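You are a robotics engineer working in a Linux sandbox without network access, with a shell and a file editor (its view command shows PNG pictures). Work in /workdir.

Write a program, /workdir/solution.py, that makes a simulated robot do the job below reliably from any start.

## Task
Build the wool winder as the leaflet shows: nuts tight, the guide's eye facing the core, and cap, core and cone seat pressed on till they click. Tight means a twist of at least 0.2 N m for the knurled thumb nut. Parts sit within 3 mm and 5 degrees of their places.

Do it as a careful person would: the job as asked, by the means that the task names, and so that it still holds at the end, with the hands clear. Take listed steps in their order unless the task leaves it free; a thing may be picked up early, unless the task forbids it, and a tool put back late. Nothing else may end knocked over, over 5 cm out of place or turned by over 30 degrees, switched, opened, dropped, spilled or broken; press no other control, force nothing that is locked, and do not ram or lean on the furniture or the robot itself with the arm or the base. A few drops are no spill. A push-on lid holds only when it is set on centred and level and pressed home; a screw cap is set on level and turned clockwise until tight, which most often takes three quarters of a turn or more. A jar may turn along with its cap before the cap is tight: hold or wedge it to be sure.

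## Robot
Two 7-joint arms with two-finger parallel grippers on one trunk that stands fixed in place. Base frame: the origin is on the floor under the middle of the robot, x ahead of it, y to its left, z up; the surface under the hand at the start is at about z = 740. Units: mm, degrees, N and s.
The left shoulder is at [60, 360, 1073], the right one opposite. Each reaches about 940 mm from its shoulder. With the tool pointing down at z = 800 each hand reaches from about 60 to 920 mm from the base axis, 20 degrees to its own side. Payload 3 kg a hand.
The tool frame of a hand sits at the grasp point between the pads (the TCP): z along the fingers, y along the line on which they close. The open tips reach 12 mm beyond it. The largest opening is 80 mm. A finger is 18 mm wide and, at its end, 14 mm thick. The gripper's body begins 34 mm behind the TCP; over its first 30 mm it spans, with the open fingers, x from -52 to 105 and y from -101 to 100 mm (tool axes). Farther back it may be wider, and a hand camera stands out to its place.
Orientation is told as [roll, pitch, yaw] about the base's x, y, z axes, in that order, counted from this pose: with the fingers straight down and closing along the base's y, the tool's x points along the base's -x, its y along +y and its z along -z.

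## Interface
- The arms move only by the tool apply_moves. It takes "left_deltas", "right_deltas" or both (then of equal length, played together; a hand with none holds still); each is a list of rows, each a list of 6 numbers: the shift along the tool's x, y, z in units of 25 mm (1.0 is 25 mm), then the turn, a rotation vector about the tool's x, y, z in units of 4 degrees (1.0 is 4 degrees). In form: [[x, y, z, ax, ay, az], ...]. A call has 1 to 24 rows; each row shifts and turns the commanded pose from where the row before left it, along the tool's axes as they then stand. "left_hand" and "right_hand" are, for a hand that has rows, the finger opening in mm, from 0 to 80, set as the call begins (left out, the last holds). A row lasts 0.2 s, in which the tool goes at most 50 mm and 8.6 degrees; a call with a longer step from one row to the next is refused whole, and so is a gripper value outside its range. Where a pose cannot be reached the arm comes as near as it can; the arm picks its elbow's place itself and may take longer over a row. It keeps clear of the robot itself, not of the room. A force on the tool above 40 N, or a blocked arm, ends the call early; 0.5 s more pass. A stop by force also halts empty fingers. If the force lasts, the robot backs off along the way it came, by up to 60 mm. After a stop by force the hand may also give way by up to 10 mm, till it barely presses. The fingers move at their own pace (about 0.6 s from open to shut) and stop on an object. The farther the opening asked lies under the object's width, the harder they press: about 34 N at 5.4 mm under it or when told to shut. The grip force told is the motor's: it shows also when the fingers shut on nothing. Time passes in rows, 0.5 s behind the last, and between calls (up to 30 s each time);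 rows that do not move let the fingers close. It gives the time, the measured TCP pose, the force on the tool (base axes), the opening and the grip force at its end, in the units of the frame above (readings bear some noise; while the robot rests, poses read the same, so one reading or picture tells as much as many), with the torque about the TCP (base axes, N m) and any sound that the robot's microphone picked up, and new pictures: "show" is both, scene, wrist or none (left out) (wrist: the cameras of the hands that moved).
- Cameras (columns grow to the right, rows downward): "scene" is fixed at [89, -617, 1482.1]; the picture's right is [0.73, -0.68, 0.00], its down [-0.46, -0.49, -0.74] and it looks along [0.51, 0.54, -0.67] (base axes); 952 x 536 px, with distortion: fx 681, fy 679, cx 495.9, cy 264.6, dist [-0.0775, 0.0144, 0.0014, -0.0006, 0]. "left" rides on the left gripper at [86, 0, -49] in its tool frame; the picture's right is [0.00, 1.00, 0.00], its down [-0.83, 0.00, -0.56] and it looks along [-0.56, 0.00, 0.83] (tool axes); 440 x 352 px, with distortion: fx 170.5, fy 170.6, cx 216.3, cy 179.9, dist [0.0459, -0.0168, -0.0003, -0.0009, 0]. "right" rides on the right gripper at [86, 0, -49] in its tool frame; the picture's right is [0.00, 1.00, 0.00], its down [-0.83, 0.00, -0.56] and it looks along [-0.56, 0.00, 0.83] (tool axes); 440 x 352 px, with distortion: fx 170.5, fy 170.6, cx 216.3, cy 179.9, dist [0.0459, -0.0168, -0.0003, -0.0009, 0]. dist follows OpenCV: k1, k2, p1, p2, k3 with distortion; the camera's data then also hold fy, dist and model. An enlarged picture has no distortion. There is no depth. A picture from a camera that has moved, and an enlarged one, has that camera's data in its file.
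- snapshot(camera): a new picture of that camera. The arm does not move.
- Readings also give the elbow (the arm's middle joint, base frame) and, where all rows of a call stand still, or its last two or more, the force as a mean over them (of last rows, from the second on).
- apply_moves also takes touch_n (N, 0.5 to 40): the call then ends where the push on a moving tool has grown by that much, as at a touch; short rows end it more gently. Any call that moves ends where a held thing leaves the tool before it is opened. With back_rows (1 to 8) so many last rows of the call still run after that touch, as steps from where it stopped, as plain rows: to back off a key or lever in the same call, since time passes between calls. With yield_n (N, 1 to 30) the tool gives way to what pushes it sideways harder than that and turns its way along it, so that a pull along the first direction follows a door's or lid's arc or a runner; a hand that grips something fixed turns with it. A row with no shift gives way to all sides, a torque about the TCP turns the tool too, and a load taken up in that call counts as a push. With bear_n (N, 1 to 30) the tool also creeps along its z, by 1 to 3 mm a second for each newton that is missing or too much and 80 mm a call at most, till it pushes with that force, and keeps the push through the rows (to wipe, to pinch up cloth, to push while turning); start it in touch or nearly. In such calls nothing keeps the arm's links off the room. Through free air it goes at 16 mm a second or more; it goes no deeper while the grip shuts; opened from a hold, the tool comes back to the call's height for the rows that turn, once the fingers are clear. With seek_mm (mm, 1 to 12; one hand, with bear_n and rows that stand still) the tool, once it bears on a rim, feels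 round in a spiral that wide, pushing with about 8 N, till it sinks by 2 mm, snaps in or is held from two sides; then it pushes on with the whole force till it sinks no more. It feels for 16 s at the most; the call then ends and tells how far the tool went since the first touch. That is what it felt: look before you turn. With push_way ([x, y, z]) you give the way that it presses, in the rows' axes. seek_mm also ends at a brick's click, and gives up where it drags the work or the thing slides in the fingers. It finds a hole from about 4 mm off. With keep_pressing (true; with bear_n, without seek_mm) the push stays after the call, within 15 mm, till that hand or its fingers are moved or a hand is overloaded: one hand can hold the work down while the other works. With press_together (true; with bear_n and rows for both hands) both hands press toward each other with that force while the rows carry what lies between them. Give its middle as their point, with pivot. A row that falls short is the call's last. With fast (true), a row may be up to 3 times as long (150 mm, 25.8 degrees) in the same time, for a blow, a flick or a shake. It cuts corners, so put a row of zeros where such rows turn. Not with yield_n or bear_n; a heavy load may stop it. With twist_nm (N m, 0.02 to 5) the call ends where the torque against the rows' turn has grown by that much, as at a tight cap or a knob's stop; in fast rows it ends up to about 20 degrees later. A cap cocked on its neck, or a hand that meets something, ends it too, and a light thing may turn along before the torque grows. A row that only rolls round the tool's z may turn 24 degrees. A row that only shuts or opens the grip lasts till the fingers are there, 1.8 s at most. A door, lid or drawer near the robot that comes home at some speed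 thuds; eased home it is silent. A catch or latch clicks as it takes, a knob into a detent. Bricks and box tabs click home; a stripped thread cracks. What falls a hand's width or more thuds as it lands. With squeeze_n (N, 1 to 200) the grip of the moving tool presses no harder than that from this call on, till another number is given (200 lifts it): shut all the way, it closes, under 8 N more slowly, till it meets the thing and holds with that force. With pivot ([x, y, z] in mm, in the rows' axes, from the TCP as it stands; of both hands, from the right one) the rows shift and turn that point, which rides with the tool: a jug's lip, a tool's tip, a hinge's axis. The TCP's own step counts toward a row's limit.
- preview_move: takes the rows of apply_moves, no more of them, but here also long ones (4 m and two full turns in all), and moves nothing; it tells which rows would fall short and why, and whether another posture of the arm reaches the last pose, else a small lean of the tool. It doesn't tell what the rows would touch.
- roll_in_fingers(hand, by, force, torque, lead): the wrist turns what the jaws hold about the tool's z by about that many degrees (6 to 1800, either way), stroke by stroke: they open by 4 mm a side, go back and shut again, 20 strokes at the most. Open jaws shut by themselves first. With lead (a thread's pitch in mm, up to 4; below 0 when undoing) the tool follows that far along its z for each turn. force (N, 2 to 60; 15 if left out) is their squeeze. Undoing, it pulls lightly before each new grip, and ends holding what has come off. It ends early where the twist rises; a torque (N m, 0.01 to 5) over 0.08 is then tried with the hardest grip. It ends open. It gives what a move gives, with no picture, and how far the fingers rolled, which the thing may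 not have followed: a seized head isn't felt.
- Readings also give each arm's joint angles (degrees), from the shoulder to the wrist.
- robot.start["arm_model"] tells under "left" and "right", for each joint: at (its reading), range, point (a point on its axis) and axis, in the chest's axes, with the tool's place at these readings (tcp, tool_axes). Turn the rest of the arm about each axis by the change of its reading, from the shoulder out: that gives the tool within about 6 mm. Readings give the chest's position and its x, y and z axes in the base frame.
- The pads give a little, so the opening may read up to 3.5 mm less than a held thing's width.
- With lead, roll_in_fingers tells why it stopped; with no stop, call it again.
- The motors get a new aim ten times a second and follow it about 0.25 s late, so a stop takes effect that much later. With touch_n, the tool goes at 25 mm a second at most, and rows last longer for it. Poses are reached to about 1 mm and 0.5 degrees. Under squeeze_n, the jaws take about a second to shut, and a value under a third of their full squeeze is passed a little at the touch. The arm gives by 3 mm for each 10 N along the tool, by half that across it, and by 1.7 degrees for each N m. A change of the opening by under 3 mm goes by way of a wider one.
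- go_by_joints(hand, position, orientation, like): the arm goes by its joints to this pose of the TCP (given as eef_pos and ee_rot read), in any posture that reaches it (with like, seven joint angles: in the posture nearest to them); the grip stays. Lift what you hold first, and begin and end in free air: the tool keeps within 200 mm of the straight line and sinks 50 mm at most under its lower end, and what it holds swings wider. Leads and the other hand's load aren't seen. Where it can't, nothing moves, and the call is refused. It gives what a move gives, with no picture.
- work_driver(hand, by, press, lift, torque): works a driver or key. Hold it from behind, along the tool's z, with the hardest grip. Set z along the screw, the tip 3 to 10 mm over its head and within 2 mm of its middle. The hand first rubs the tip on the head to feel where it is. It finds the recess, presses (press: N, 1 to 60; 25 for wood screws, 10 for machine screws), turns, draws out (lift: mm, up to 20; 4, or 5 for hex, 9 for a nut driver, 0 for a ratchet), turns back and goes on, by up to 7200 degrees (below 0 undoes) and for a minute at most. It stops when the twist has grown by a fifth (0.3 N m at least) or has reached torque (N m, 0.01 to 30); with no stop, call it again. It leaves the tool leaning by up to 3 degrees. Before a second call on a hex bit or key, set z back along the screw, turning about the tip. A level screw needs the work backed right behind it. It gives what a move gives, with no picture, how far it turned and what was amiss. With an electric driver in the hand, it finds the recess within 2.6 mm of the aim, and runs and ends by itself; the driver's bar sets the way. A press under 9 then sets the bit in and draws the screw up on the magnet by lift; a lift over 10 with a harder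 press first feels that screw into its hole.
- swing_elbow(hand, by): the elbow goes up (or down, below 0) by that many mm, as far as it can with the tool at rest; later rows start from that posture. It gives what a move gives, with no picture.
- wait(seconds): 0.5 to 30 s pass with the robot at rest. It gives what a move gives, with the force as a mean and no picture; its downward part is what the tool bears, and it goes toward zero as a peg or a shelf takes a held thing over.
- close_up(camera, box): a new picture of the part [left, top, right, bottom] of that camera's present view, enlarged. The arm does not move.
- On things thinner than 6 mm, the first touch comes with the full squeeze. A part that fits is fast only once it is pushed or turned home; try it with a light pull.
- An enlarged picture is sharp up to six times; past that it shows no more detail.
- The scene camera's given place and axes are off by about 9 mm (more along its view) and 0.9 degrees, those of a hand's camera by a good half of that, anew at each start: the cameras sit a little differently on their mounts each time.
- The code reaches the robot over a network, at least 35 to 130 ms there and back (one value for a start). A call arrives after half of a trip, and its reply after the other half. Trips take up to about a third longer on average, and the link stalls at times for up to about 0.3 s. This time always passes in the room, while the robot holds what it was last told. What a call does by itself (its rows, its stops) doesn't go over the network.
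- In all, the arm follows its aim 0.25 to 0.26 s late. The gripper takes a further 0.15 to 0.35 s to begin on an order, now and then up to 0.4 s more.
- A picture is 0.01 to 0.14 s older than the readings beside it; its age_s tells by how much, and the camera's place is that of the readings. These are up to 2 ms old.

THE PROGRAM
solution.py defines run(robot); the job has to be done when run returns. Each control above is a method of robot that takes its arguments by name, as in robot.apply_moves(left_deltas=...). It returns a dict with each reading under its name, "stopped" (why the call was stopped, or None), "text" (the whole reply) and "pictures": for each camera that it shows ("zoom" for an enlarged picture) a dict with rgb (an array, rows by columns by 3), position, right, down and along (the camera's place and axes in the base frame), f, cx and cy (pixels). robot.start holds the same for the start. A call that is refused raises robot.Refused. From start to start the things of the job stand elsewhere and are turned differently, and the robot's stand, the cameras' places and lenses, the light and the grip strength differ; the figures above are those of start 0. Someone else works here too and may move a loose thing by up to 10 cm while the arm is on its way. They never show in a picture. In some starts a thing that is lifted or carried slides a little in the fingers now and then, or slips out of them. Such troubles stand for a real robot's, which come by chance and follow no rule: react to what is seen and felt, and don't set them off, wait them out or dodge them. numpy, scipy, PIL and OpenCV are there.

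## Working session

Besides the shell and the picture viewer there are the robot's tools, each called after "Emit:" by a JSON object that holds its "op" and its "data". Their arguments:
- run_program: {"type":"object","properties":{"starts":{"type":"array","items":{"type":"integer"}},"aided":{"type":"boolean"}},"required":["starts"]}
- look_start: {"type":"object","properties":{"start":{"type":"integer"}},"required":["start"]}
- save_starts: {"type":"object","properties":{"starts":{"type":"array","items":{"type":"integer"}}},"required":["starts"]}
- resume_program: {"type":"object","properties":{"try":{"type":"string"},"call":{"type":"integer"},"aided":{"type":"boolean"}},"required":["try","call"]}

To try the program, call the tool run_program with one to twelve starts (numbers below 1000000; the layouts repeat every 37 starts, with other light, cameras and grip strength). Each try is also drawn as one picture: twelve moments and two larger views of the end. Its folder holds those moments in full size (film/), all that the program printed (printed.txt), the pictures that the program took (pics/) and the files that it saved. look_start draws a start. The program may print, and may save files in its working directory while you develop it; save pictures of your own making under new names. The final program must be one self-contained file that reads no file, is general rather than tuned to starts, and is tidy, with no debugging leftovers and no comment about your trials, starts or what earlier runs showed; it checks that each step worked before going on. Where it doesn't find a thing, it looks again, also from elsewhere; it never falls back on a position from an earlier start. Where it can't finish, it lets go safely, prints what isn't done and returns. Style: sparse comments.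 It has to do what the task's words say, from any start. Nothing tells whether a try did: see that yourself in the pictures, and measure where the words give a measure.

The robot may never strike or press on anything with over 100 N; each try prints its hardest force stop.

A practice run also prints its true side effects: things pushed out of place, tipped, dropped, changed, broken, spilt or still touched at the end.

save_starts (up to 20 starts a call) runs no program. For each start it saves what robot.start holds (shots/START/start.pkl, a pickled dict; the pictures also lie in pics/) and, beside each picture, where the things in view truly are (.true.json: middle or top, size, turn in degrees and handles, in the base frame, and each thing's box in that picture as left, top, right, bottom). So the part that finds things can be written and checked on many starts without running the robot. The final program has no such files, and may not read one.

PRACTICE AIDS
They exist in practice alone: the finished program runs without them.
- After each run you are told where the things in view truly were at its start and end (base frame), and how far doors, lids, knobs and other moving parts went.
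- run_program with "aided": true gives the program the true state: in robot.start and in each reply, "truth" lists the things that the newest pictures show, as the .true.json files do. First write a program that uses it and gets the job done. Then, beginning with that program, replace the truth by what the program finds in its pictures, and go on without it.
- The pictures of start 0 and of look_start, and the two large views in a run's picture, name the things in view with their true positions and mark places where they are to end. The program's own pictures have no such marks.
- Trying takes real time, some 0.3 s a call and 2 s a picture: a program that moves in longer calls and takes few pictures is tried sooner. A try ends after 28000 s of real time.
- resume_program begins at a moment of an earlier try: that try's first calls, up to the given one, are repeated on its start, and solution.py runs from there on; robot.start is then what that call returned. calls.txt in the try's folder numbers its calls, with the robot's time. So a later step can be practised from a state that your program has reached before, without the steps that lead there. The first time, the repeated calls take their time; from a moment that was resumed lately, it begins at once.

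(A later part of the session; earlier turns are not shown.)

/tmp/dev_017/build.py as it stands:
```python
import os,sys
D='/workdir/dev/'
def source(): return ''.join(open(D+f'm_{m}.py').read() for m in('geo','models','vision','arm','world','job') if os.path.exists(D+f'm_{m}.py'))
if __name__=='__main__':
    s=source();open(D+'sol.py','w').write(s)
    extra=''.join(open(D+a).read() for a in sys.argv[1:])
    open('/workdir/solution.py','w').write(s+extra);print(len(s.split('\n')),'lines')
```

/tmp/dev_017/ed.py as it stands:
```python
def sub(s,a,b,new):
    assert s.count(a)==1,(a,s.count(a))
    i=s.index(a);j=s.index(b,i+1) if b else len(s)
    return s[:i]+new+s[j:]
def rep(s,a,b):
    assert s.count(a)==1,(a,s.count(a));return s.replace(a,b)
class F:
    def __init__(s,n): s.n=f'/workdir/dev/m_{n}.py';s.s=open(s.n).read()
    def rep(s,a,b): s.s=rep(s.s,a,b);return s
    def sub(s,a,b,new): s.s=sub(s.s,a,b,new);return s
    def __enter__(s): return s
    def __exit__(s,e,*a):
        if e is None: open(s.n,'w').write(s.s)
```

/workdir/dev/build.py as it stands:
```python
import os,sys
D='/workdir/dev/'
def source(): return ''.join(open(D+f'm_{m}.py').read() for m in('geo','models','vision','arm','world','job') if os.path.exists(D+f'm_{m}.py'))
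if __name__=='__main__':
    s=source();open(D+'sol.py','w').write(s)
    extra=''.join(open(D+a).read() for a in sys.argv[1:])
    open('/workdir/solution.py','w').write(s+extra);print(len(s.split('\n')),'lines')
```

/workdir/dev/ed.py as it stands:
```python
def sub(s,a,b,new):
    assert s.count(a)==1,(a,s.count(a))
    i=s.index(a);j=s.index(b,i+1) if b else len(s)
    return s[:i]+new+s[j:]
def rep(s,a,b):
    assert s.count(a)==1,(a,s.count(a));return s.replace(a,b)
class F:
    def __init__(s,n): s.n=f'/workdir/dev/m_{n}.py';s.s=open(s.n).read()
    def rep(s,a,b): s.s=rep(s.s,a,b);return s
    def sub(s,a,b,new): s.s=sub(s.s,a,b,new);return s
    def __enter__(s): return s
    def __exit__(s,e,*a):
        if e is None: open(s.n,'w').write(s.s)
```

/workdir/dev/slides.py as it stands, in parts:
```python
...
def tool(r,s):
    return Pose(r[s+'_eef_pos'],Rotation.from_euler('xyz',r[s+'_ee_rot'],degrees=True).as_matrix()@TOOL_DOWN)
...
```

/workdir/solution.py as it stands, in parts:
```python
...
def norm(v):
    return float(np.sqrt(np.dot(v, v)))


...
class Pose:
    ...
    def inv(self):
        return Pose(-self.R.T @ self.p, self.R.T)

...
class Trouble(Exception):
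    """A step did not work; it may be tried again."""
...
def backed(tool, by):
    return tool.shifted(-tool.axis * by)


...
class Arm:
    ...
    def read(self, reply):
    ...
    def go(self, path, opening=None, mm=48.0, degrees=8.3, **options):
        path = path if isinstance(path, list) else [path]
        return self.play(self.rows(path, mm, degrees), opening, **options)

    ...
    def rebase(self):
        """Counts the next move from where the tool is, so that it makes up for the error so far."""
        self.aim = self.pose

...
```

```bash
cd /workdir/dev; mkdir -p bak039 && cp m_*.py bak039/; cat > /tmp/e.py <<'EOF'
from ed import F
with F('job') as f:
    f.rep("""        if norm(arm.pose.p - tool.p) > 6 or touched and tool.inv(arm.pose.p)[2] < -1.5:
            raise Trouble(f'the arm met something at the {thing.kind.name}')
        if touched:
            arm.go(backed(arm.pose, 1))
""", """        beyond = tool.inv(arm.pose.p)[2]
        if norm(arm.pose.p - tool.p) > 6 or touched and beyond < -1.5:
            raise Trouble(f'the arm met something at the {thing.kind.name}')
        if touched or beyond > 1.2:  # the tips would scrape as they shut
            arm.rebase()
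            arm.go(backed(arm.pose, max(beyond - 0.5, 1)))
""")
EOF
PYTHONPATH=. python /tmp/e.py; python build.py; python final.py put; cd ..; python -c "import ast;ast.parse(open('solution.py').read())"; diff dev/final_035.py solution.py; grep -nE "note\(|# dev|open\(|pickle|print\(|truth" solution.py; sed -n 1,30p solution.py; awk 'length>120' solution.py | wc -l; grep -n "#" solution.py | cut -c1-150
```

```text
2468 lines
unused def press 2289
unused def screw 2325
unused var spent 868
2436 lines
408c408,409
< ROUND_PLAIN = (SPACER, NUT, PLATTER, CAP, DISC, SPRING, CONE)
---
> SMALL = (SPACER, CAP, SPRING, NUT)
> ROUND_PLAIN = (*SMALL, PLATTER, DISC, CONE)
764c765
<         .solid(rectangle(-56, -23, -17, 17), -90, -50).solid(rectangle(68, 116, -23, 23), -97, -44)
---
>         .solid(rectangle(-56, -23, -17, 17), -90, -44).solid(rectangle(68, 116, -23, 23), -97, -44)
983a985,993
>     def lay_flush(self):
>         """Mends a pose that dips into the table, or in which a small part lies on it not quite level."""
>         axis, low = self.pose.axis, self.corners[:, 2].min()
>         if self.kind in SMALL and abs(axis[2]) < 0.15 and low < TABLE + 1.5:
>             level = self.kind.resting(swing(axis, unit(axis * [1, 1, 0])) @ self.pose.R)
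>             self.pose = level.shifted((self.centre - level(self.kind.middle)) * [1, 1, 0])
>         else:
>             self.pose = self.pose.raised(max(TABLE - low, 0))
> 
1502c1512
<             if not clash and score > least and self.lacks(kind):
---
>             if not clash and score > least * kind.clarity and self.lacks(kind):
1640a1651
> ENDWISE = 90
1663a1675,1684
> def endwise_grips(kind):
>     """Grips on the two ends of a small round part, for when it has rolled up against something."""
>     rows, depth = [], min(kind.corners[:, 0].max() - 14.5, -3)
>     for angle, end, skew, off in itertools.product(range(0, 360, 15), (90, -90), range(-30, 31, 10), (0, -4, 4, -7, 7)):
>         R = rot_z(angle) @ turn([end, 0, 0]) @ rot_z(skew)
>         if np.ptp(kind.corners @ R[:, 1]) < kind.height + 5:
>             rows.append((kind.middle + R @ [off, 0, depth], R, kind.height + 3, abs(off) / 4 + abs(skew) / 10))
>     return Grips(*map(np.array, zip(*rows)))
> 
> 
1668a1690,1691
>     if twist == ENDWISE:
>         return endwise_grips(kind)
1893a1917
>         thing.lay_flush()
1899c1923
<         rocking = self.free_spots(thing, tilts=ROCKING) if kind in (SPACER, CAP, SPRING, NUT) else spots
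---
>         rocking = self.free_spots(thing, tilts=ROCKING) if kind in SMALL else spots
1920c1944,1948
<         return planner.choose(arms, self.free_spots(thing, thing.pose.R))
---
>         spots = self.free_spots(thing, thing.pose.R)
>         move = planner.choose(arms, spots)
>         if move is None and thing.kind in SMALL:
>             return Planner(self.world, thing, twist=ENDWISE).choose(arms, spots)
>         return move
2016c2044,2045
<         if norm(arm.pose.p - tool.p) > 6 or touched and tool.inv(arm.pose.p)[2] < -1.5:
---
>         beyond = tool.inv(arm.pose.p)[2]
>         if norm(arm.pose.p - tool.p) > 6 or touched and beyond < -1.5:
2018,2019c2047,2049
<         if touched:
<             arm.go(backed(arm.pose, 1))
---
>         if touched or beyond > 1.2:  # the tips would scrape as they shut
>             arm.rebase()
>             arm.go(backed(arm.pose, max(beyond - 0.5, 1)))
2038c2068,2069
<             toll = bool(tilt) * (0.06 + 0.005 * min(norm(turn_of(found.R @ pose.R.T)), 20))
---
>             deeper = abs((found(kind.middle) - pose(kind.middle)) @ unit(pose(kind.middle) - view.pose.p))
>             toll = 0.06 + 0.005 * min(norm(turn_of(found.R @ pose.R.T)), 20) + deeper * (1 - kind.clarity) / 15
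2040c2071
<             fits.append((support([view], kind, found) * shown ** 0.5 - toll, found))
---
>             fits.append((support([view], kind, found) * shown ** 0.5 - toll * bool(tilt), found))
2170,2175c2201,2205
<             left = self.lower(arm, middle - 1.5 * (not seat.drop)) - 1.5 * (not seat.drop)
<             if left < depth:
<                 return
<             arm.seek()
<             before, left = left, thing.centre[2] - middle
<             if norm((thing.pose.p - goal.p)[:2]) > 5.8:
---
>             before = left = self.lower(arm, middle - 1.5 * (not seat.drop)) - 1.5 * (not seat.drop)
>             if left >= depth:
>                 arm.seek()
>                 left = thing.centre[2] - middle
>             if norm((thing.pose.p - goal.p)[:2]) > 4.5:  # it has slid off beside its pin
2431:        print(f'Stopped: {trouble or "too many steps"}. Not done:', ', '.join(left) or 'the last check')
import contextlib
import copy
import functools
import itertools
from collections import namedtuple

import cv2
import numpy as np
from scipy import ndimage
from scipy.spatial import ConvexHull
from scipy.spatial.transform import Rotation

UP = np.array([0.0, 0.0, 1.0])
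TOOL_DOWN = np.diag([-1.0, 1.0, -1.0])


# ---------------------------------------------------------------- geometry

def norm(v):
    return float(np.sqrt(np.dot(v, v)))


def unit(v):
    v = np.asarray(v, float)
    return v / np.sqrt((v * v).sum(-1, keepdims=True) + 1e-18)


def turn(vector):
    """Rotation matrix of a rotation vector in degrees."""
    return cv2.Rodrigues(np.radians(np.asarray(vector, float)))[0]
0
17:# ---------------------------------------------------------------- geometry
244:# ---------------------------------------------------------------- the winder's parts
254:# where the fingers can close: a line from z0 to z1, the width there and the ways to close
441:# the gear whose turn decides how a part must be turned, and the part's step: a tooth or a side of the hexagon
447:# ---------------------------------------------------------------- pictures
449:# log(red / green) and log(blue / green) of each colour, with the table's as the camera's white balance
505:        names[(self.rgb[..., 0] > 250) & (names == COLOURS.index('table'))] = COLOURS.index('plain')  # burnt-out white
734:# ---------------------------------------------------------------- the arms
771:# balls that fill the wrist's bend and the forearm's end: outward from the tool's axis, aside, toward the elbow
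967:# ---------------------------------------------------------------- the table
1244:    # moving
1310:    # looking
1523:        seen = table_outline(views)  # the near edge lies outside the first overview
1646:# ---------------------------------------------------------------- grips
1831:# ---------------------------------------------------------------- the job
1889:    # finding
1913:    # taking and letting go
2047:        if touched or beyond > 1.2:  # the tips would scrape as they shut
2144:    # fitting
2185:        span = TOOTH[kind] - 1 if kind is WHITE_GEAR else kind.period if kind.round else 18  # its hexagon is too faint
2205:            if norm((thing.pose.p - goal.p)[:2]) > 4.5:  # it has slid off beside its pin
2250:        for _ in range(3 * (seat.kind is COVER)):  # one end may hang on its stud's shoulder
2373:            seat.done &= seat.finish != 'press' or self.clicks >= clicks  # a pop: one of them has come loose
```

```bash
cd /workdir; cp solution.py dev/final_040.py; ls runs | grep -E "start5(1[2-9]|2[0-3])$" | wc -l
```

```text
0
```

Emit:
{"op": "run_program", "data": {"starts": [512,513,514,515,516,517,518,519,520,521,522,523]}}

```text
start 512: the program ran to its end; ended at 868 s after 538 calls; force stops 0; side effects: none; picture: runs/040_start512/film.png
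truly, at the start (base frame, mm): large white gear middle [393.0, 155.0, 762.0], turned -35.0 degrees; yellow gear middle [633.0, 528.0, 751.0], turned -99.0 degrees; small orange gear middle [457.0, 372.0, 762.0], turned -11.0 degrees; black spacer middle [584.0, 472.0, 752.0], turned 119.0 degrees; black spacer middle [670.0, 414.0, 752.0], turned 144.0 degrees; gear cover middle [774.0, 396.0, 757.0], turned -91.0 degrees; red crank middle [611.0, -373.0, 764.0], turned 62.0 degrees; black platter middle [407.0, -181.0, 760.0], turned 60.0 degrees; yarn guide middle [762.0, -299.0, 807.0], turned -3.0 degrees; white tension disc middle [683.0, -189.0, 744.0], turned -173.0 degrees; white tension disc middle [465.0, -11.0, 744.0], turned -59.0 degrees; tension spring middle [688.0, -345.0, 749.0], turned -65.0 degrees; black axle cap middle [504.0, -168.0, 748.0], turned -6.0 degrees; teal core middle [851.0, -294.0, 781.0], turned -88.0 degrees; knurled thumb nut middle [805.0, 225.0, 748.0], turned -10.0 degrees; knurled thumb nut middle [716.0, 73.0, 748.0], turned 168.0 degrees
truly, at the end (base frame, mm): large white gear middle [622.0, 151.0, 776.0], turned -30.0 degrees; yellow gear middle [622.0, 90.0, 765.0], turned -142.0 degrees; small orange gear middle [622.0, 54.0, 776.0], turned -30.0 degrees; black spacer middle [622.0, 0.0, 764.0], turned 73.0 degrees; black spacer middle [622.0, 206.0, 764.0], turned 121.0 degrees; gear cover middle [623.0, 103.0, 780.0], turned -90.0 degrees; red crank middle [640.0, 161.0, 815.0], turned -150.0 degrees; black platter middle [621.0, 54.0, 806.0], turned 90.0 degrees; yarn guide middle [552.0, 54.0, 811.0], turned 90.0 degrees; white tension disc middle [557.0, -34.0, 777.0], turned -173.0 degrees; white tension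 disc middle [557.0, -34.0, 768.0], turned -74.0 degrees; tension spring middle [557.0, -33.0, 791.0], turned -34.0 degrees; black axle cap middle [622.0, 151.0, 819.0], turned 8.0 degrees; teal core middle [621.0, 54.0, 848.0], turned -63.0 degrees; knurled thumb nut middle [557.0, -35.0, 808.0], turned -82.0 degrees; knurled thumb nut middle [622.0, 205.0, 791.0], turned 158.0 degrees

start 513: the program ran to its end; ended at 985 s after 578 calls; force stops 0; side effects: none; picture: runs/040_start513/film.png
truly, at the start (base frame, mm): large white gear middle [406.0, 145.0, 762.0], turned -65.0 degrees; yellow gear middle [519.0, 195.0, 751.0], turned 24.0 degrees; small orange gear middle [471.0, 297.0, 762.0], turned -177.0 degrees; black spacer middle [476.0, 401.0, 752.0], turned -6.0 degrees; black spacer middle [820.0, 273.0, 752.0], turned 40.0 degrees; gear cover middle [739.0, 283.0, 757.0], turned -99.0 degrees; red crank middle [664.0, -183.0, 768.0], turned -36.0 degrees; black platter middle [416.0, -396.0, 760.0], turned 2.0 degrees; yarn guide middle [694.0, -412.0, 807.0], turned -1.0 degrees; white tension disc middle [715.0, 25.0, 744.0], turned -8.0 degrees; white tension disc middle [729.0, -96.0, 744.0], turned -80.0 degrees; tension spring middle [861.0, -356.0, 749.0], turned 111.0 degrees; black axle cap middle [748.0, -179.0, 748.0], turned -141.0 degrees; teal core middle [407.0, -169.0, 781.0], turned -168.0 degrees; knurled thumb nut middle [472.0, -155.0, 748.0], turned -56.0 degrees; knurled thumb nut middle [768.0, -29.0, 748.0], turned 174.0 degrees
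truly, at the end (base frame, mm): large white gear middle [622.0, 50.0, 776.0], turned -60.0 degrees; yellow gear middle [622.0, -10.0, 765.0], turned 8.0 degrees; small orange gear middle [622.0, -46.0, 776.0], turned 151.0 degrees; black spacer middle [622.0, -100.0, 764.0], turned -52.0 degrees; black spacer middle [622.0, 105.0, 764.0], turned 26.0 degrees; gear cover middle [621.0, 3.0, 780.0], turned -90.0 degrees; red crank middle [632.0, 69.0, 815.0], turned -118.0 degrees; black platter middle [622.0, -46.0, 806.0], turned 31.0 degrees; yarn guide middle [552.0, -46.0, 811.0], turned 90.0 degrees; white tension disc middle [557.0, -135.0, 768.0], turned -8.0 degrees; white tension disc middle [557.0, -136.0, 777.0], turned -79.0 degrees; tension spring middle [558.0, -134.0, 791.0], turned 141.0 degrees; black axle cap middle [622.0, 50.0, 819.0], turned -112.0 degrees; teal core middle [622.0, -46.0, 848.0], turned -169.0 degrees; knurled thumb nut middle [622.0, -100.0, 791.0], turned -64.0 degrees; knurled thumb nut middle [622.0, 105.0, 791.0], turned 170.0 degrees

start 514: the program ran to its end; ended at 1273 s after 731 calls; force stops 1, the hardest at 40 N; side effects: none; picture: runs/040_start514/film.png
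truly, at the start (base frame, mm): large white gear middle [538.0, 315.0, 762.0], turned -154.0 degrees; yellow gear middle [493.0, 444.0, 751.0], turned 98.0 degrees; small orange gear middle [706.0, -14.0, 762.0], turned -101.0 degrees; black spacer middle [707.0, 287.0, 752.0], turned -169.0 degrees; black spacer middle [776.0, -18.0, 752.0], turned -136.0 degrees; gear cover middle [775.0, 225.0, 757.0], turned -84.0 degrees; red crank middle [593.0, -292.0, 764.0], turned -108.0 degrees; black platter middle [447.0, -326.0, 760.0], turned 101.0 degrees; yarn guide middle [760.0, -392.0, 807.0], turned 12.0 degrees; white tension disc middle [936.0, -377.0, 744.0], turned 180.0 degrees; white tension disc middle [777.0, 31.0, 744.0], turned -49.0 degrees; tension spring middle [758.0, -294.0, 757.0], turned -122.0 degrees; black axle cap middle [721.0, -59.0, 748.0], turned 124.0 degrees; teal core middle [631.0, -504.0, 781.0], turned 47.0 degrees; knurled thumb nut middle [697.0, -159.0, 748.0], turned -44.0 degrees; knurled thumb nut middle [464.0, 138.0, 748.0], turned 170.0 degrees
truly, at the end (base frame, mm): large white gear middle [622.0, 51.0, 776.0], turned -179.0 degrees; yellow gear middle [622.0, -10.0, 765.0], turned 52.0 degrees; small orange gear middle [622.0, -46.0, 776.0], turned -121.0 degrees; black spacer middle [622.0, -100.0, 764.0], turned 85.0 degrees; black spacer middle [622.0, 105.0, 764.0], turned -107.0 degrees; gear cover middle [623.0, 2.0, 780.0], turned -90.0 degrees; red crank middle [631.0, 69.0, 815.0], turned -116.0 degrees; black platter middle [622.0, -46.0, 806.0], turned 119.0 degrees; yarn guide middle [552.0, -46.0, 811.0], turned 90.0 degrees; white tension disc middle [557.0, -134.0, 777.0], turned 180.0 degrees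; white tension disc middle [557.0, -135.0, 768.0], turned -79.0 degrees; tension spring middle [557.0, -136.0, 791.0], turned -119.0 degrees; black axle cap middle [622.0, 51.0, 819.0], turned 139.0 degrees; teal core middle [622.0, -46.0, 848.0], turned 92.0 degrees; knurled thumb nut middle [622.0, 105.0, 791.0], turned -52.0 degrees; knurled thumb nut middle [622.0, -100.0, 791.0], turned 124.0 degrees

start 515: the program ran to its end; ended at 938 s after 559 calls; force stops 0; side effects: none; picture: runs/040_start515/film.png
truly, at the start (base frame, mm): large white gear middle [467.0, 252.0, 762.0], turned 180.0 degrees; yellow gear middle [699.0, 496.0, 751.0], turned 119.0 degrees; small orange gear middle [709.0, 398.0, 762.0], turned -87.0 degrees; black spacer middle [491.0, 78.0, 752.0], turned -125.0 degrees; black spacer middle [658.0, 392.0, 752.0], turned -107.0 degrees; gear cover middle [834.0, 298.0, 757.0], turned -82.0 degrees; red crank middle [809.0, -49.0, 764.0], turned -153.0 degrees; black platter middle [675.0, -310.0, 760.0], turned -60.0 degrees; yarn guide middle [763.0, -346.0, 807.0], turned 1.0 degrees; white tension disc middle [577.0, -251.0, 744.0], turned -17.0 degrees; white tension disc middle [515.0, -404.0, 744.0], turned 124.0 degrees; tension spring middle [578.0, -394.0, 749.0], turned -114.0 degrees; black axle cap middle [651.0, -238.0, 748.0], turned 118.0 degrees; teal core middle [729.0, -457.0, 781.0], turned 0.0 degrees; knurled thumb nut middle [757.0, 345.0, 748.0], turned 179.0 degrees; knurled thumb nut middle [608.0, 271.0, 748.0], turned 64.0 degrees
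truly, at the end (base frame, mm): large white gear middle [672.0, 100.0, 776.0], turned 165.0 degrees; yellow gear middle [672.0, 40.0, 765.0], turned 77.0 degrees; small orange gear middle [672.0, 4.0, 776.0], turned -115.0 degrees; black spacer middle [672.0, 155.0, 764.0], turned -108.0 degrees; black spacer middle [672.0, -50.0, 764.0], turned -137.0 degrees; gear cover middle [673.0, 52.0, 780.0], turned -90.0 degrees; red crank middle [667.0, 120.0, 815.0], turned -75.0 degrees; black platter middle [672.0, 4.0, 806.0], turned -55.0 degrees; yarn guide middle [602.0, 3.0, 811.0], turned 90.0 degrees; white tension disc middle [607.0, -84.0, 768.0], turned -2.0 degrees; white tension disc middle [607.0, -84.0, 777.0], turned 152.0 degrees; tension spring middle [607.0, -84.0, 791.0], turned -87.0 degrees; black axle cap middle [672.0, 100.0, 819.0], turned 148.0 degrees; teal core middle [672.0, 4.0, 848.0], turned 45.0 degrees; knurled thumb nut middle [672.0, -50.0, 791.0], turned 123.0 degrees; knurled thumb nut middle [607.0, -85.0, 808.0], turned 11.0 degrees

start 516: the program ran to its end; ended at 973 s after 575 calls; force stops 0; side effects: none; picture: runs/040_start516/film.png
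truly, at the start (base frame, mm): large white gear middle [680.0, 284.0, 762.0], turned 91.0 degrees; yellow gear middle [420.0, 215.0, 751.0], turned -177.0 degrees; small orange gear middle [771.0, 72.0, 762.0], turned 50.0 degrees; black spacer middle [760.0, 317.0, 752.0], turned 69.0 degrees; black spacer middle [525.0, 165.0, 752.0], turned 39.0 degrees; gear cover middle [858.0, 321.0, 757.0], turned -113.0 degrees; red crank middle [700.0, -397.0, 764.0], turned 177.0 degrees; black platter middle [483.0, 22.0, 760.0], turned -81.0 degrees; yarn guide middle [807.0, -350.0, 807.0], turned 0.0 degrees; white tension disc middle [571.0, -437.0, 744.0], turned -51.0 degrees; white tension disc middle [812.0, -470.0, 744.0], turned -105.0 degrees; tension spring middle [901.0, -299.0, 749.0], turned 35.0 degrees; black axle cap middle [533.0, 97.0, 748.0], turned 145.0 degrees; teal core middle [600.0, -280.0, 781.0], turned -103.0 degrees; knurled thumb nut middle [786.0, 5.0, 748.0], turned 57.0 degrees; knurled thumb nut middle [798.0, -154.0, 748.0], turned -135.0 degrees
truly, at the end (base frame, mm): large white gear middle [672.0, 101.0, 776.0], turned 75.0 degrees; yellow gear middle [672.0, 40.0, 765.0], turned 180.0 degrees; small orange gear middle [672.0, 4.0, 776.0], turned 45.0 degrees; black spacer middle [672.0, -50.0, 764.0], turned 39.0 degrees; black spacer middle [672.0, 155.0, 764.0], turned 38.0 degrees; gear cover middle [672.0, 52.0, 780.0], turned -90.0 degrees; black platter middle [671.0, 4.0, 806.0], turned -75.0 degrees; yarn guide middle [602.0, 4.0, 811.0], turned 90.0 degrees; white tension disc middle [607.0, -85.0, 768.0], turned -19.0 degrees; white tension disc middle [607.0, -84.0, 777.0], turned -77.0 degrees; tension spring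 middle [607.0, -83.0, 791.0], turned 31.0 degrees; black axle cap middle [672.0, 101.0, 819.0], turned 145.0 degrees; teal core middle [671.0, 4.0, 848.0], turned -88.0 degrees; knurled thumb nut middle [607.0, -85.0, 808.0], turned 5.0 degrees; knurled thumb nut middle [672.0, -50.0, 791.0], turned -145.0 degrees; knurled thumb nut middle [672.0, 155.0, 791.0], turned 173.0 degrees

start 517: the program ran to its end; ended at 887 s after 540 calls; force stops 2, the hardest at 40 N; side effects: none; picture: runs/040_start517/film.png
truly, at the start (base frame, mm): large white gear middle [465.0, 358.0, 762.0], turned -148.0 degrees; yellow gear middle [411.0, 509.0, 751.0], turned 50.0 degrees; small orange gear middle [634.0, 383.0, 762.0], turned 162.0 degrees; black spacer middle [833.0, 479.0, 752.0], turned 104.0 degrees; black spacer middle [554.0, 500.0, 752.0], turned -118.0 degrees; gear cover middle [725.0, 316.0, 757.0], turned -82.0 degrees; red crank middle [569.0, -197.0, 764.0], turned 67.0 degrees; black platter middle [633.0, -316.0, 760.0], turned -29.0 degrees; yarn guide middle [767.0, -258.0, 807.0], turned -11.0 degrees; white tension disc middle [575.0, -111.0, 744.0], turned 175.0 degrees; white tension disc middle [517.0, -262.0, 744.0], turned 158.0 degrees; tension spring middle [436.0, -309.0, 749.0], turned 102.0 degrees; black axle cap middle [776.0, 36.0, 748.0], turned 73.0 degrees; teal core middle [449.0, -165.0, 781.0], turned 122.0 degrees; knurled thumb nut middle [715.0, 29.0, 748.0], turned 1.0 degrees; knurled thumb nut middle [566.0, 401.0, 748.0], turned 140.0 degrees
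truly, at the end (base frame, mm): large white gear middle [622.0, 200.0, 776.0], turned -165.0 degrees; yellow gear middle [622.0, 140.0, 765.0], turned 0.0 degrees; small orange gear middle [622.0, 104.0, 776.0], turned 136.0 degrees; black spacer middle [622.0, 50.0, 764.0], turned 44.0 degrees; black spacer middle [622.0, 255.0, 764.0], turned -145.0 degrees; gear cover middle [621.0, 153.0, 780.0], turned -90.0 degrees; red crank middle [642.0, 206.0, 815.0], turned -163.0 degrees; black platter middle [623.0, 104.0, 806.0], turned 17.0 degrees; yarn guide middle [552.0, 104.0, 811.0], turned 90.0 degrees; white tension disc middle [557.0, 15.0, 768.0], turned -170.0 degrees; white tension disc middle [557.0, 15.0, 777.0], turned -171.0 degrees; black axle cap middle [622.0, 201.0, 819.0], turned 92.0 degrees; teal core middle [623.0, 104.0, 848.0], turned 137.0 degrees; knurled thumb nut middle [622.0, 50.0, 791.0], turned -22.0 degrees; knurled thumb nut middle [557.0, 15.0, 808.0], turned 72.0 degrees; knurled thumb nut middle [622.0, 255.0, 791.0], turned 30.0 degrees

start 518: the program ran to its end; ended at 1137 s after 656 calls; force stops 0; side effects: none; picture: runs/040_start518/film.png
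truly, at the start (base frame, mm): large white gear middle [430.0, 245.0, 762.0], turned -146.0 degrees; yellow gear middle [503.0, 477.0, 751.0], turned -173.0 degrees; small orange gear middle [550.0, 392.0, 762.0], turned 109.0 degrees; black spacer middle [791.0, 124.0, 752.0], turned 10.0 degrees; black spacer middle [890.0, 301.0, 752.0], turned 110.0 degrees; gear cover middle [706.0, 398.0, 757.0], turned -85.0 degrees; red crank middle [758.0, -74.0, 764.0], turned 139.0 degrees; black platter middle [901.0, -265.0, 760.0], turned 169.0 degrees; yarn guide middle [757.0, -300.0, 807.0], turned 0.0 degrees; white tension disc middle [653.0, -179.0, 744.0], turned 98.0 degrees; white tension disc middle [492.0, -204.0, 744.0], turned 118.0 degrees; tension spring middle [845.0, -305.0, 749.0], turned 80.0 degrees; black axle cap middle [681.0, -277.0, 748.0], turned 93.0 degrees; teal core middle [526.0, -337.0, 781.0], turned -83.0 degrees; knurled thumb nut middle [760.0, 74.0, 748.0], turned -101.0 degrees; knurled thumb nut middle [579.0, 310.0, 748.0], turned 135.0 degrees
truly, at the end (base frame, mm): large white gear middle [622.0, 151.0, 776.0], turned -150.0 degrees; yellow gear middle [622.0, 90.0, 765.0], turned 142.0 degrees; small orange gear middle [622.0, 54.0, 776.0], turned 59.0 degrees; black spacer middle [622.0, 205.0, 764.0], turned -50.0 degrees; black spacer middle [622.0, 1.0, 764.0], turned 21.0 degrees; gear cover middle [623.0, 102.0, 780.0], turned -90.0 degrees; red crank middle [621.0, 171.0, 815.0], turned -88.0 degrees; black platter middle [623.0, 54.0, 806.0], turned 179.0 degrees; yarn guide middle [552.0, 54.0, 811.0], turned 90.0 degrees; white tension disc middle [557.0, -35.0, 768.0], turned 112.0 degrees; white tension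 disc middle [557.0, -35.0, 777.0], turned 133.0 degrees; tension spring middle [557.0, -36.0, 791.0], turned 108.0 degrees; black axle cap middle [622.0, 151.0, 819.0], turned 122.0 degrees; teal core middle [623.0, 54.0, 848.0], turned -53.0 degrees; knurled thumb nut middle [622.0, 0.0, 791.0], turned -137.0 degrees; knurled thumb nut middle [557.0, -35.0, 808.0], turned 67.0 degrees

start 519: the program ran to its end; ended at 948 s after 582 calls; force stops 0; side effects: none; picture: runs/040_start519/film.png
truly, at the start (base frame, mm): large white gear middle [445.0, 249.0, 762.0], turned -23.0 degrees; yellow gear middle [565.0, 291.0, 751.0], turned -160.0 degrees; small orange gear middle [599.0, 447.0, 762.0], turned -118.0 degrees; black spacer middle [463.0, 96.0, 752.0], turned -35.0 degrees; black spacer middle [548.0, 170.0, 752.0], turned -86.0 degrees; gear cover middle [751.0, 302.0, 757.0], turned -87.0 degrees; red crank middle [533.0, -538.0, 764.0], turned 108.0 degrees; black platter middle [545.0, -289.0, 760.0], turned 172.0 degrees; yarn guide middle [760.0, -408.0, 807.0], turned 6.0 degrees; white tension disc middle [908.0, -364.0, 744.0], turned -149.0 degrees; white tension disc middle [474.0, -170.0, 744.0], turned 32.0 degrees; tension spring middle [651.0, -416.0, 749.0], turned -43.0 degrees; black axle cap middle [762.0, 13.0, 748.0], turned 115.0 degrees; teal core middle [674.0, -290.0, 781.0], turned -89.0 degrees; knurled thumb nut middle [668.0, 286.0, 748.0], turned 4.0 degrees; knurled thumb nut middle [728.0, -118.0, 748.0], turned -99.0 degrees
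truly, at the end (base frame, mm): large white gear middle [622.0, 51.0, 776.0], turned -31.0 degrees; yellow gear middle [622.0, -10.0, 765.0], turned 174.0 degrees; small orange gear middle [622.0, -46.0, 776.0], turned -153.0 degrees; black spacer middle [622.0, 105.0, 764.0], turned -36.0 degrees; black spacer middle [622.0, -100.0, 764.0], turned -101.0 degrees; gear cover middle [622.0, 3.0, 780.0], turned -90.0 degrees; red crank middle [623.0, 71.0, 815.0], turned -92.0 degrees; black platter middle [622.0, -46.0, 806.0], turned -153.0 degrees; yarn guide middle [552.0, -46.0, 811.0], turned 90.0 degrees; white tension disc middle [558.0, -135.0, 777.0], turned -134.0 degrees; white tension disc middle [557.0, -134.0, 768.0], turned 32.0 degrees; tension spring middle [556.0, -135.0, 791.0], turned -13.0 degrees; black axle cap middle [622.0, 51.0, 819.0], turned 115.0 degrees; teal core middle [622.0, -46.0, 848.0], turned -61.0 degrees; knurled thumb nut middle [557.0, -135.0, 808.0], turned -66.0 degrees; knurled thumb nut middle [622.0, 105.0, 791.0], turned -105.0 degrees

start 520: the program ran to its end; ended at 953 s after 554 calls; force stops 0; side effects: none; picture: runs/040_start520/film.png
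truly, at the start (base frame, mm): large white gear middle [506.0, 175.0, 762.0], turned 125.0 degrees; yellow gear middle [699.0, 319.0, 751.0], turned 84.0 degrees; small orange gear middle [720.0, 602.0, 762.0], turned 77.0 degrees; black spacer middle [556.0, 61.0, 752.0], turned -111.0 degrees; black spacer middle [473.0, 549.0, 752.0], turned -69.0 degrees; gear cover middle [800.0, 417.0, 757.0], turned -76.0 degrees; red crank middle [720.0, -348.0, 764.0], turned 21.0 degrees; black platter middle [612.0, -175.0, 760.0], turned -10.0 degrees; yarn guide middle [828.0, -288.0, 807.0], turned -7.0 degrees; white tension disc middle [639.0, -269.0, 744.0], turned 96.0 degrees; white tension disc middle [792.0, 129.0, 744.0], turned 78.0 degrees; tension spring middle [735.0, -126.0, 749.0], turned 154.0 degrees; black axle cap middle [532.0, -39.0, 748.0], turned -46.0 degrees; teal core middle [817.0, -17.0, 781.0], turned -92.0 degrees; knurled thumb nut middle [606.0, 333.0, 748.0], turned -142.0 degrees; knurled thumb nut middle [767.0, -83.0, 748.0], turned 155.0 degrees
truly, at the end (base frame, mm): large white gear middle [672.0, 201.0, 776.0], turned 134.0 degrees; yellow gear middle [672.0, 140.0, 765.0], turned 75.0 degrees; small orange gear middle [672.0, 104.0, 776.0], turned 43.0 degrees; black spacer middle [672.0, 255.0, 764.0], turned -97.0 degrees; black spacer middle [672.0, 51.0, 764.0], turned -113.0 degrees; gear cover middle [672.0, 153.0, 780.0], turned -90.0 degrees; red crank middle [692.0, 206.0, 815.0], turned -166.0 degrees; black platter middle [672.0, 103.0, 806.0], turned 43.0 degrees; yarn guide middle [602.0, 104.0, 811.0], turned 90.0 degrees; white tension disc middle [607.0, 16.0, 777.0], turned 126.0 degrees; white tension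 disc middle [607.0, 15.0, 768.0], turned 91.0 degrees; tension spring middle [607.0, 14.0, 791.0], turned 169.0 degrees; black axle cap middle [672.0, 201.0, 819.0], turned -17.0 degrees; teal core middle [672.0, 103.0, 848.0], turned -77.0 degrees; knurled thumb nut middle [607.0, 15.0, 808.0], turned 145.0 degrees; knurled thumb nut middle [672.0, 50.0, 791.0], turned 143.0 degrees

start 521: the program ran to its end; ended at 924 s after 560 calls; force stops 0; side effects: none; picture: runs/040_start521/film.png
truly, at the start (base frame, mm): large white gear middle [744.0, 240.0, 762.0], turned 151.0 degrees; yellow gear middle [546.0, 447.0, 751.0], turned -30.0 degrees; small orange gear middle [603.0, 521.0, 762.0], turned 108.0 degrees; black spacer middle [680.0, 405.0, 752.0], turned -13.0 degrees; black spacer middle [608.0, 474.0, 752.0], turned -73.0 degrees; gear cover middle [767.0, 439.0, 757.0], turned -92.0 degrees; red crank middle [613.0, -21.0, 773.0], turned -144.0 degrees; black platter middle [469.0, -110.0, 760.0], turned 140.0 degrees; yarn guide middle [761.0, -176.0, 807.0], turned -2.0 degrees; white tension disc middle [545.0, -100.0, 744.0], turned 67.0 degrees; white tension disc middle [419.0, -6.0, 744.0], turned 141.0 degrees; tension spring middle [721.0, 15.0, 749.0], turned 134.0 degrees; black axle cap middle [617.0, -83.0, 748.0], turned 5.0 degrees; teal core middle [450.0, 65.0, 781.0], turned -66.0 degrees; knurled thumb nut middle [414.0, 279.0, 748.0], turned 30.0 degrees; knurled thumb nut middle [626.0, 419.0, 748.0], turned -29.0 degrees
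truly, at the end (base frame, mm): large white gear middle [622.0, 250.0, 776.0], turned 150.0 degrees; yellow gear middle [622.0, 190.0, 765.0], turned -52.0 degrees; small orange gear middle [622.0, 154.0, 776.0], turned 57.0 degrees; black spacer middle [622.0, 305.0, 764.0], turned -28.0 degrees; black spacer middle [622.0, 100.0, 764.0], turned -103.0 degrees; gear cover middle [621.0, 203.0, 780.0], turned -90.0 degrees; red crank middle [623.0, 271.0, 815.0], turned -91.0 degrees; black platter middle [623.0, 154.0, 806.0], turned 117.0 degrees; yarn guide middle [552.0, 154.0, 811.0], turned 90.0 degrees; white tension disc middle [557.0, 66.0, 777.0], turned 82.0 degrees; white tension disc middle [557.0, 65.0, 768.0], turned 155.0 degrees; tension spring middle [557.0, 65.0, 791.0], turned 134.0 degrees; black axle cap middle [622.0, 250.0, 819.0], turned 34.0 degrees; teal core middle [623.0, 154.0, 848.0], turned -51.0 degrees; knurled thumb nut middle [557.0, 65.0, 808.0], turned -11.0 degrees; knurled thumb nut middle [622.0, 100.0, 791.0], turned -81.0 degrees

start 522: the program ran to its end; ended at 980 s after 585 calls; force stops 0; side effects: none; picture: runs/040_start522/film.png
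truly, at the start (base frame, mm): large white gear middle [644.0, 299.0, 762.0], turned 139.0 degrees; yellow gear middle [449.0, 342.0, 751.0], turned 28.0 degrees; small orange gear middle [474.0, 131.0, 762.0], turned -132.0 degrees; black spacer middle [533.0, 233.0, 752.0], turned 121.0 degrees; black spacer middle [780.0, -27.0, 752.0], turned 81.0 degrees; gear cover middle [766.0, 190.0, 757.0], turned -86.0 degrees; red crank middle [646.0, -485.0, 764.0], turned -45.0 degrees; black platter middle [509.0, -558.0, 760.0], turned 71.0 degrees; yarn guide middle [715.0, -376.0, 807.0], turned -16.0 degrees; white tension disc middle [743.0, -73.0, 744.0], turned -113.0 degrees; white tension disc middle [371.0, -462.0, 744.0], turned -80.0 degrees; tension spring middle [504.0, -387.0, 749.0], turned -39.0 degrees; black axle cap middle [687.0, 6.0, 748.0], turned -41.0 degrees; teal core middle [526.0, -328.0, 781.0], turned -175.0 degrees; knurled thumb nut middle [708.0, -146.0, 748.0], turned -112.0 degrees; knurled thumb nut middle [481.0, -112.0, 748.0], turned -72.0 degrees
truly, at the end (base frame, mm): large white gear middle [622.0, 51.0, 776.0], turned 120.0 degrees; yellow gear middle [622.0, -10.0, 765.0], turned -7.0 degrees; small orange gear middle [622.0, -46.0, 776.0], turned -149.0 degrees; black spacer middle [622.0, -100.0, 764.0], turned 90.0 degrees; black spacer middle [622.0, 105.0, 764.0], turned 110.0 degrees; gear cover middle [622.0, 2.0, 780.0], turned -90.0 degrees; red crank middle [612.0, 68.0, 815.0], turned -60.0 degrees; black platter middle [622.0, -46.0, 806.0], turned 151.0 degrees; yarn guide middle [552.0, -46.0, 811.0], turned 90.0 degrees; white tension disc middle [557.0, -135.0, 768.0], turned -112.0 degrees; white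 tension disc middle [557.0, -135.0, 777.0], turned -32.0 degrees; tension spring middle [558.0, -135.0, 791.0], turned -8.0 degrees; black axle cap middle [622.0, 51.0, 820.0], turned -55.0 degrees; teal core middle [622.0, -46.0, 848.0], turned 37.0 degrees; knurled thumb nut middle [622.0, -100.0, 791.0], turned -133.0 degrees; knurled thumb nut middle [622.0, 105.0, 791.0], turned -50.0 degrees

start 523: the program ran to its end; ended at 939 s after 563 calls; force stops 0; side effects: none; picture: runs/040_start523/film.png
truly, at the start (base frame, mm): large white gear middle [403.0, 129.0, 762.0], turned 176.0 degrees; yellow gear middle [416.0, 274.0, 751.0], turned 36.0 degrees; small orange gear middle [579.0, 311.0, 762.0], turned -90.0 degrees; black spacer middle [620.0, 443.0, 752.0], turned 108.0 degrees; black spacer middle [495.0, 394.0, 752.0], turned -128.0 degrees; gear cover middle [774.0, 325.0, 757.0], turned -88.0 degrees; red crank middle [516.0, -260.0, 764.0], turned -28.0 degrees; black platter middle [428.0, -292.0, 760.0], turned 99.0 degrees; yarn guide middle [674.0, -379.0, 807.0], turned -1.0 degrees; white tension disc middle [611.0, -193.0, 744.0], turned -148.0 degrees; white tension disc middle [782.0, -309.0, 744.0], turned -67.0 degrees; tension spring middle [762.0, -45.0, 749.0], turned 2.0 degrees; black axle cap middle [537.0, -181.0, 748.0], turned 1.0 degrees; teal core middle [401.0, -194.0, 781.0], turned 112.0 degrees; knurled thumb nut middle [481.0, 189.0, 748.0], turned 63.0 degrees; knurled thumb nut middle [468.0, 44.0, 748.0], turned 135.0 degrees
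truly, at the end (base frame, mm): large white gear middle [622.0, 151.0, 776.0], turned -165.0 degrees; yellow gear middle [622.0, 90.0, 765.0], turned 31.0 degrees; small orange gear middle [622.0, 54.0, 776.0], turned -104.0 degrees; black spacer middle [622.0, 0.0, 764.0], turned 66.0 degrees; black spacer middle [622.0, 205.0, 764.0], turned -157.0 degrees; gear cover middle [621.0, 102.0, 780.0], turned -90.0 degrees; red crank middle [628.0, 170.0, 815.0], turned -107.0 degrees; black platter middle [622.0, 53.0, 806.0], turned 136.0 degrees; yarn guide middle [552.0, 53.0, 811.0], turned 90.0 degrees; white tension disc middle [557.0, -35.0, 768.0], turned -133.0 degrees; white tension disc middle [557.0, -34.0, 777.0], turned -35.0 degrees; tension spring middle [556.0, -36.0, 791.0], turned 17.0 degrees; black axle cap middle [622.0, 150.0, 819.0], turned 11.0 degrees; teal core middle [622.0, 53.0, 848.0], turned 127.0 degrees; knurled thumb nut middle [557.0, -35.0, 808.0], turned 21.0 degrees; knurled thumb nut middle [622.0, 205.0, 791.0], turned 140.0 degrees
```

```bash
cd /workdir; cmp solution.py dev/final_040.py && echo same; ls runs | grep 040; for d in runs/040_*; do echo $d $(wc -c < $d/printed.txt); done; cat dev/ends.py; echo ------; cat dev/ends2.py; echo -----; cat dev/seq.py
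```

```text
same
040_start512
040_start513
040_start514
040_start515
040_start516
040_start517
040_start518
040_start519
040_start520
040_start521
040_start522
040_start523
runs/040_start512 0
runs/040_start513 0
runs/040_start514 0
runs/040_start515 0
runs/040_start516 0
runs/040_start517 0
runs/040_start518 0
runs/040_start519 0
runs/040_start520 0
runs/040_start521 0
runs/040_start522 0
runs/040_start523 0
"ends.py prefix [n] : the last n pictures of each run -> /tmp/a.png"
import cv2,glob,sys,numpy as np
n=int(sys.argv[2]) if len(sys.argv)>2 else 3
rows=[]
for r in sorted(glob.glob('/workdir/runs/'+sys.argv[1]+'*')):
    ps=sorted(glob.glob(r+'/pics/*_zoom.png'),key=lambda p:int(p.split('/')[-1].split('_')[0]))[-n:]
    ims=[cv2.resize(cv2.imread(p),(300,240),interpolation=cv2.INTER_AREA) for p in ps]
    cv2.putText(ims[0],r.split('_')[-1],(4,20),0,.7,(0,255,255),2)
    rows.append(np.hstack(ims))
if len(rows)%2: rows.append(rows[0]*0)
cv2.imwrite('/tmp/a.png',np.vstack([np.hstack(rows[i:i+2]) for i in range(0,len(rows),2)]))
------
"ends2.py prefix : the end of each run from the scene camera, and its last look at the cone seat"
import cv2,glob,sys,json,numpy as np
rows=[]
for r in sorted(glob.glob('/workdir/runs/'+sys.argv[1]+'*')):
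    ps=sorted(glob.glob(r+'/pics/*_zoom.png'),key=lambda p:int(p.split('/')[-1].split('_')[0]))[-7:-4]
    ims=[cv2.resize(cv2.imread(p),(300,240),interpolation=cv2.INTER_AREA) for p in ps]
    cv2.putText(ims[0],r.split('_')[-1],(4,20),0,.7,(0,255,255),2)
    rows.append(np.hstack(ims))
if len(rows)%2: rows.append(rows[0]*0)
cv2.imwrite('/tmp/a.png',np.vstack([np.hstack(rows[i:i+2]) for i in range(0,len(rows),2)]))
-----
"seq.py run a b : saved pictures a..b (by index) -> /tmp/a.png"
import cv2,glob,sys,numpy as np
ps=sorted(glob.glob('/workdir/runs/'+sys.argv[1]+'/pics/*_zoom.png'),key=lambda p:int(p.split('/')[-1].split('_')[0]))
ps=ps[int(sys.argv[2]):(int(sys.argv[3]) or None)]
ims=[]
for p in ps:
    im=cv2.resize(cv2.imread(p),(200,160),interpolation=cv2.INTER_AREA);cv2.putText(im,p.split('/')[-1].split('_')[0],(3,15),0,.5,(0,255,255),1);ims.append(im)
while len(ims)%9: ims.append(ims[0]*0)
cv2.imwrite(sys.argv[4] if len(sys.argv)>4 else '/tmp/a.png',np.vstack([np.hstack(ims[i:i+9]) for i in range(0,len(ims),9)]))
```

```bash
cd /workdir/dev; export OMP_NUM_THREADS=1 OPENBLAS_NUM_THREADS=1; python ends.py 040 3; cp /tmp/a.png /tmp/e1.png; python ends2.py 040; cp /tmp/a.png /tmp/e2.png; ls ../runs/040_start512 ../runs/040_start512/film; ls ../runs | tail -30
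```

```text
../runs/040_start512:
calls.txt
film
film.png
pics
printed.txt
solution.py

../runs/040_start512/film:
00_0s.png
01_36s.png
02_74s.png
03_96s.png
04_141s.png
05_200s.png
06_277s.png
07_401s.png
08_560s.png
09_660s.png
10_771s.png
11_868s.png
037_start14
037_start3
037_start32
038_start14
038_start3
038_start32
039_start32
039_start501
039_start502
039_start503
039_start504
039_start505
039_start506
039_start507
039_start508
039_start509
039_start510
039_start511
040_start512
040_start513
040_start514
040_start515
040_start516
040_start517
040_start518
040_start519
040_start520
040_start521
040_start522
040_start523
```

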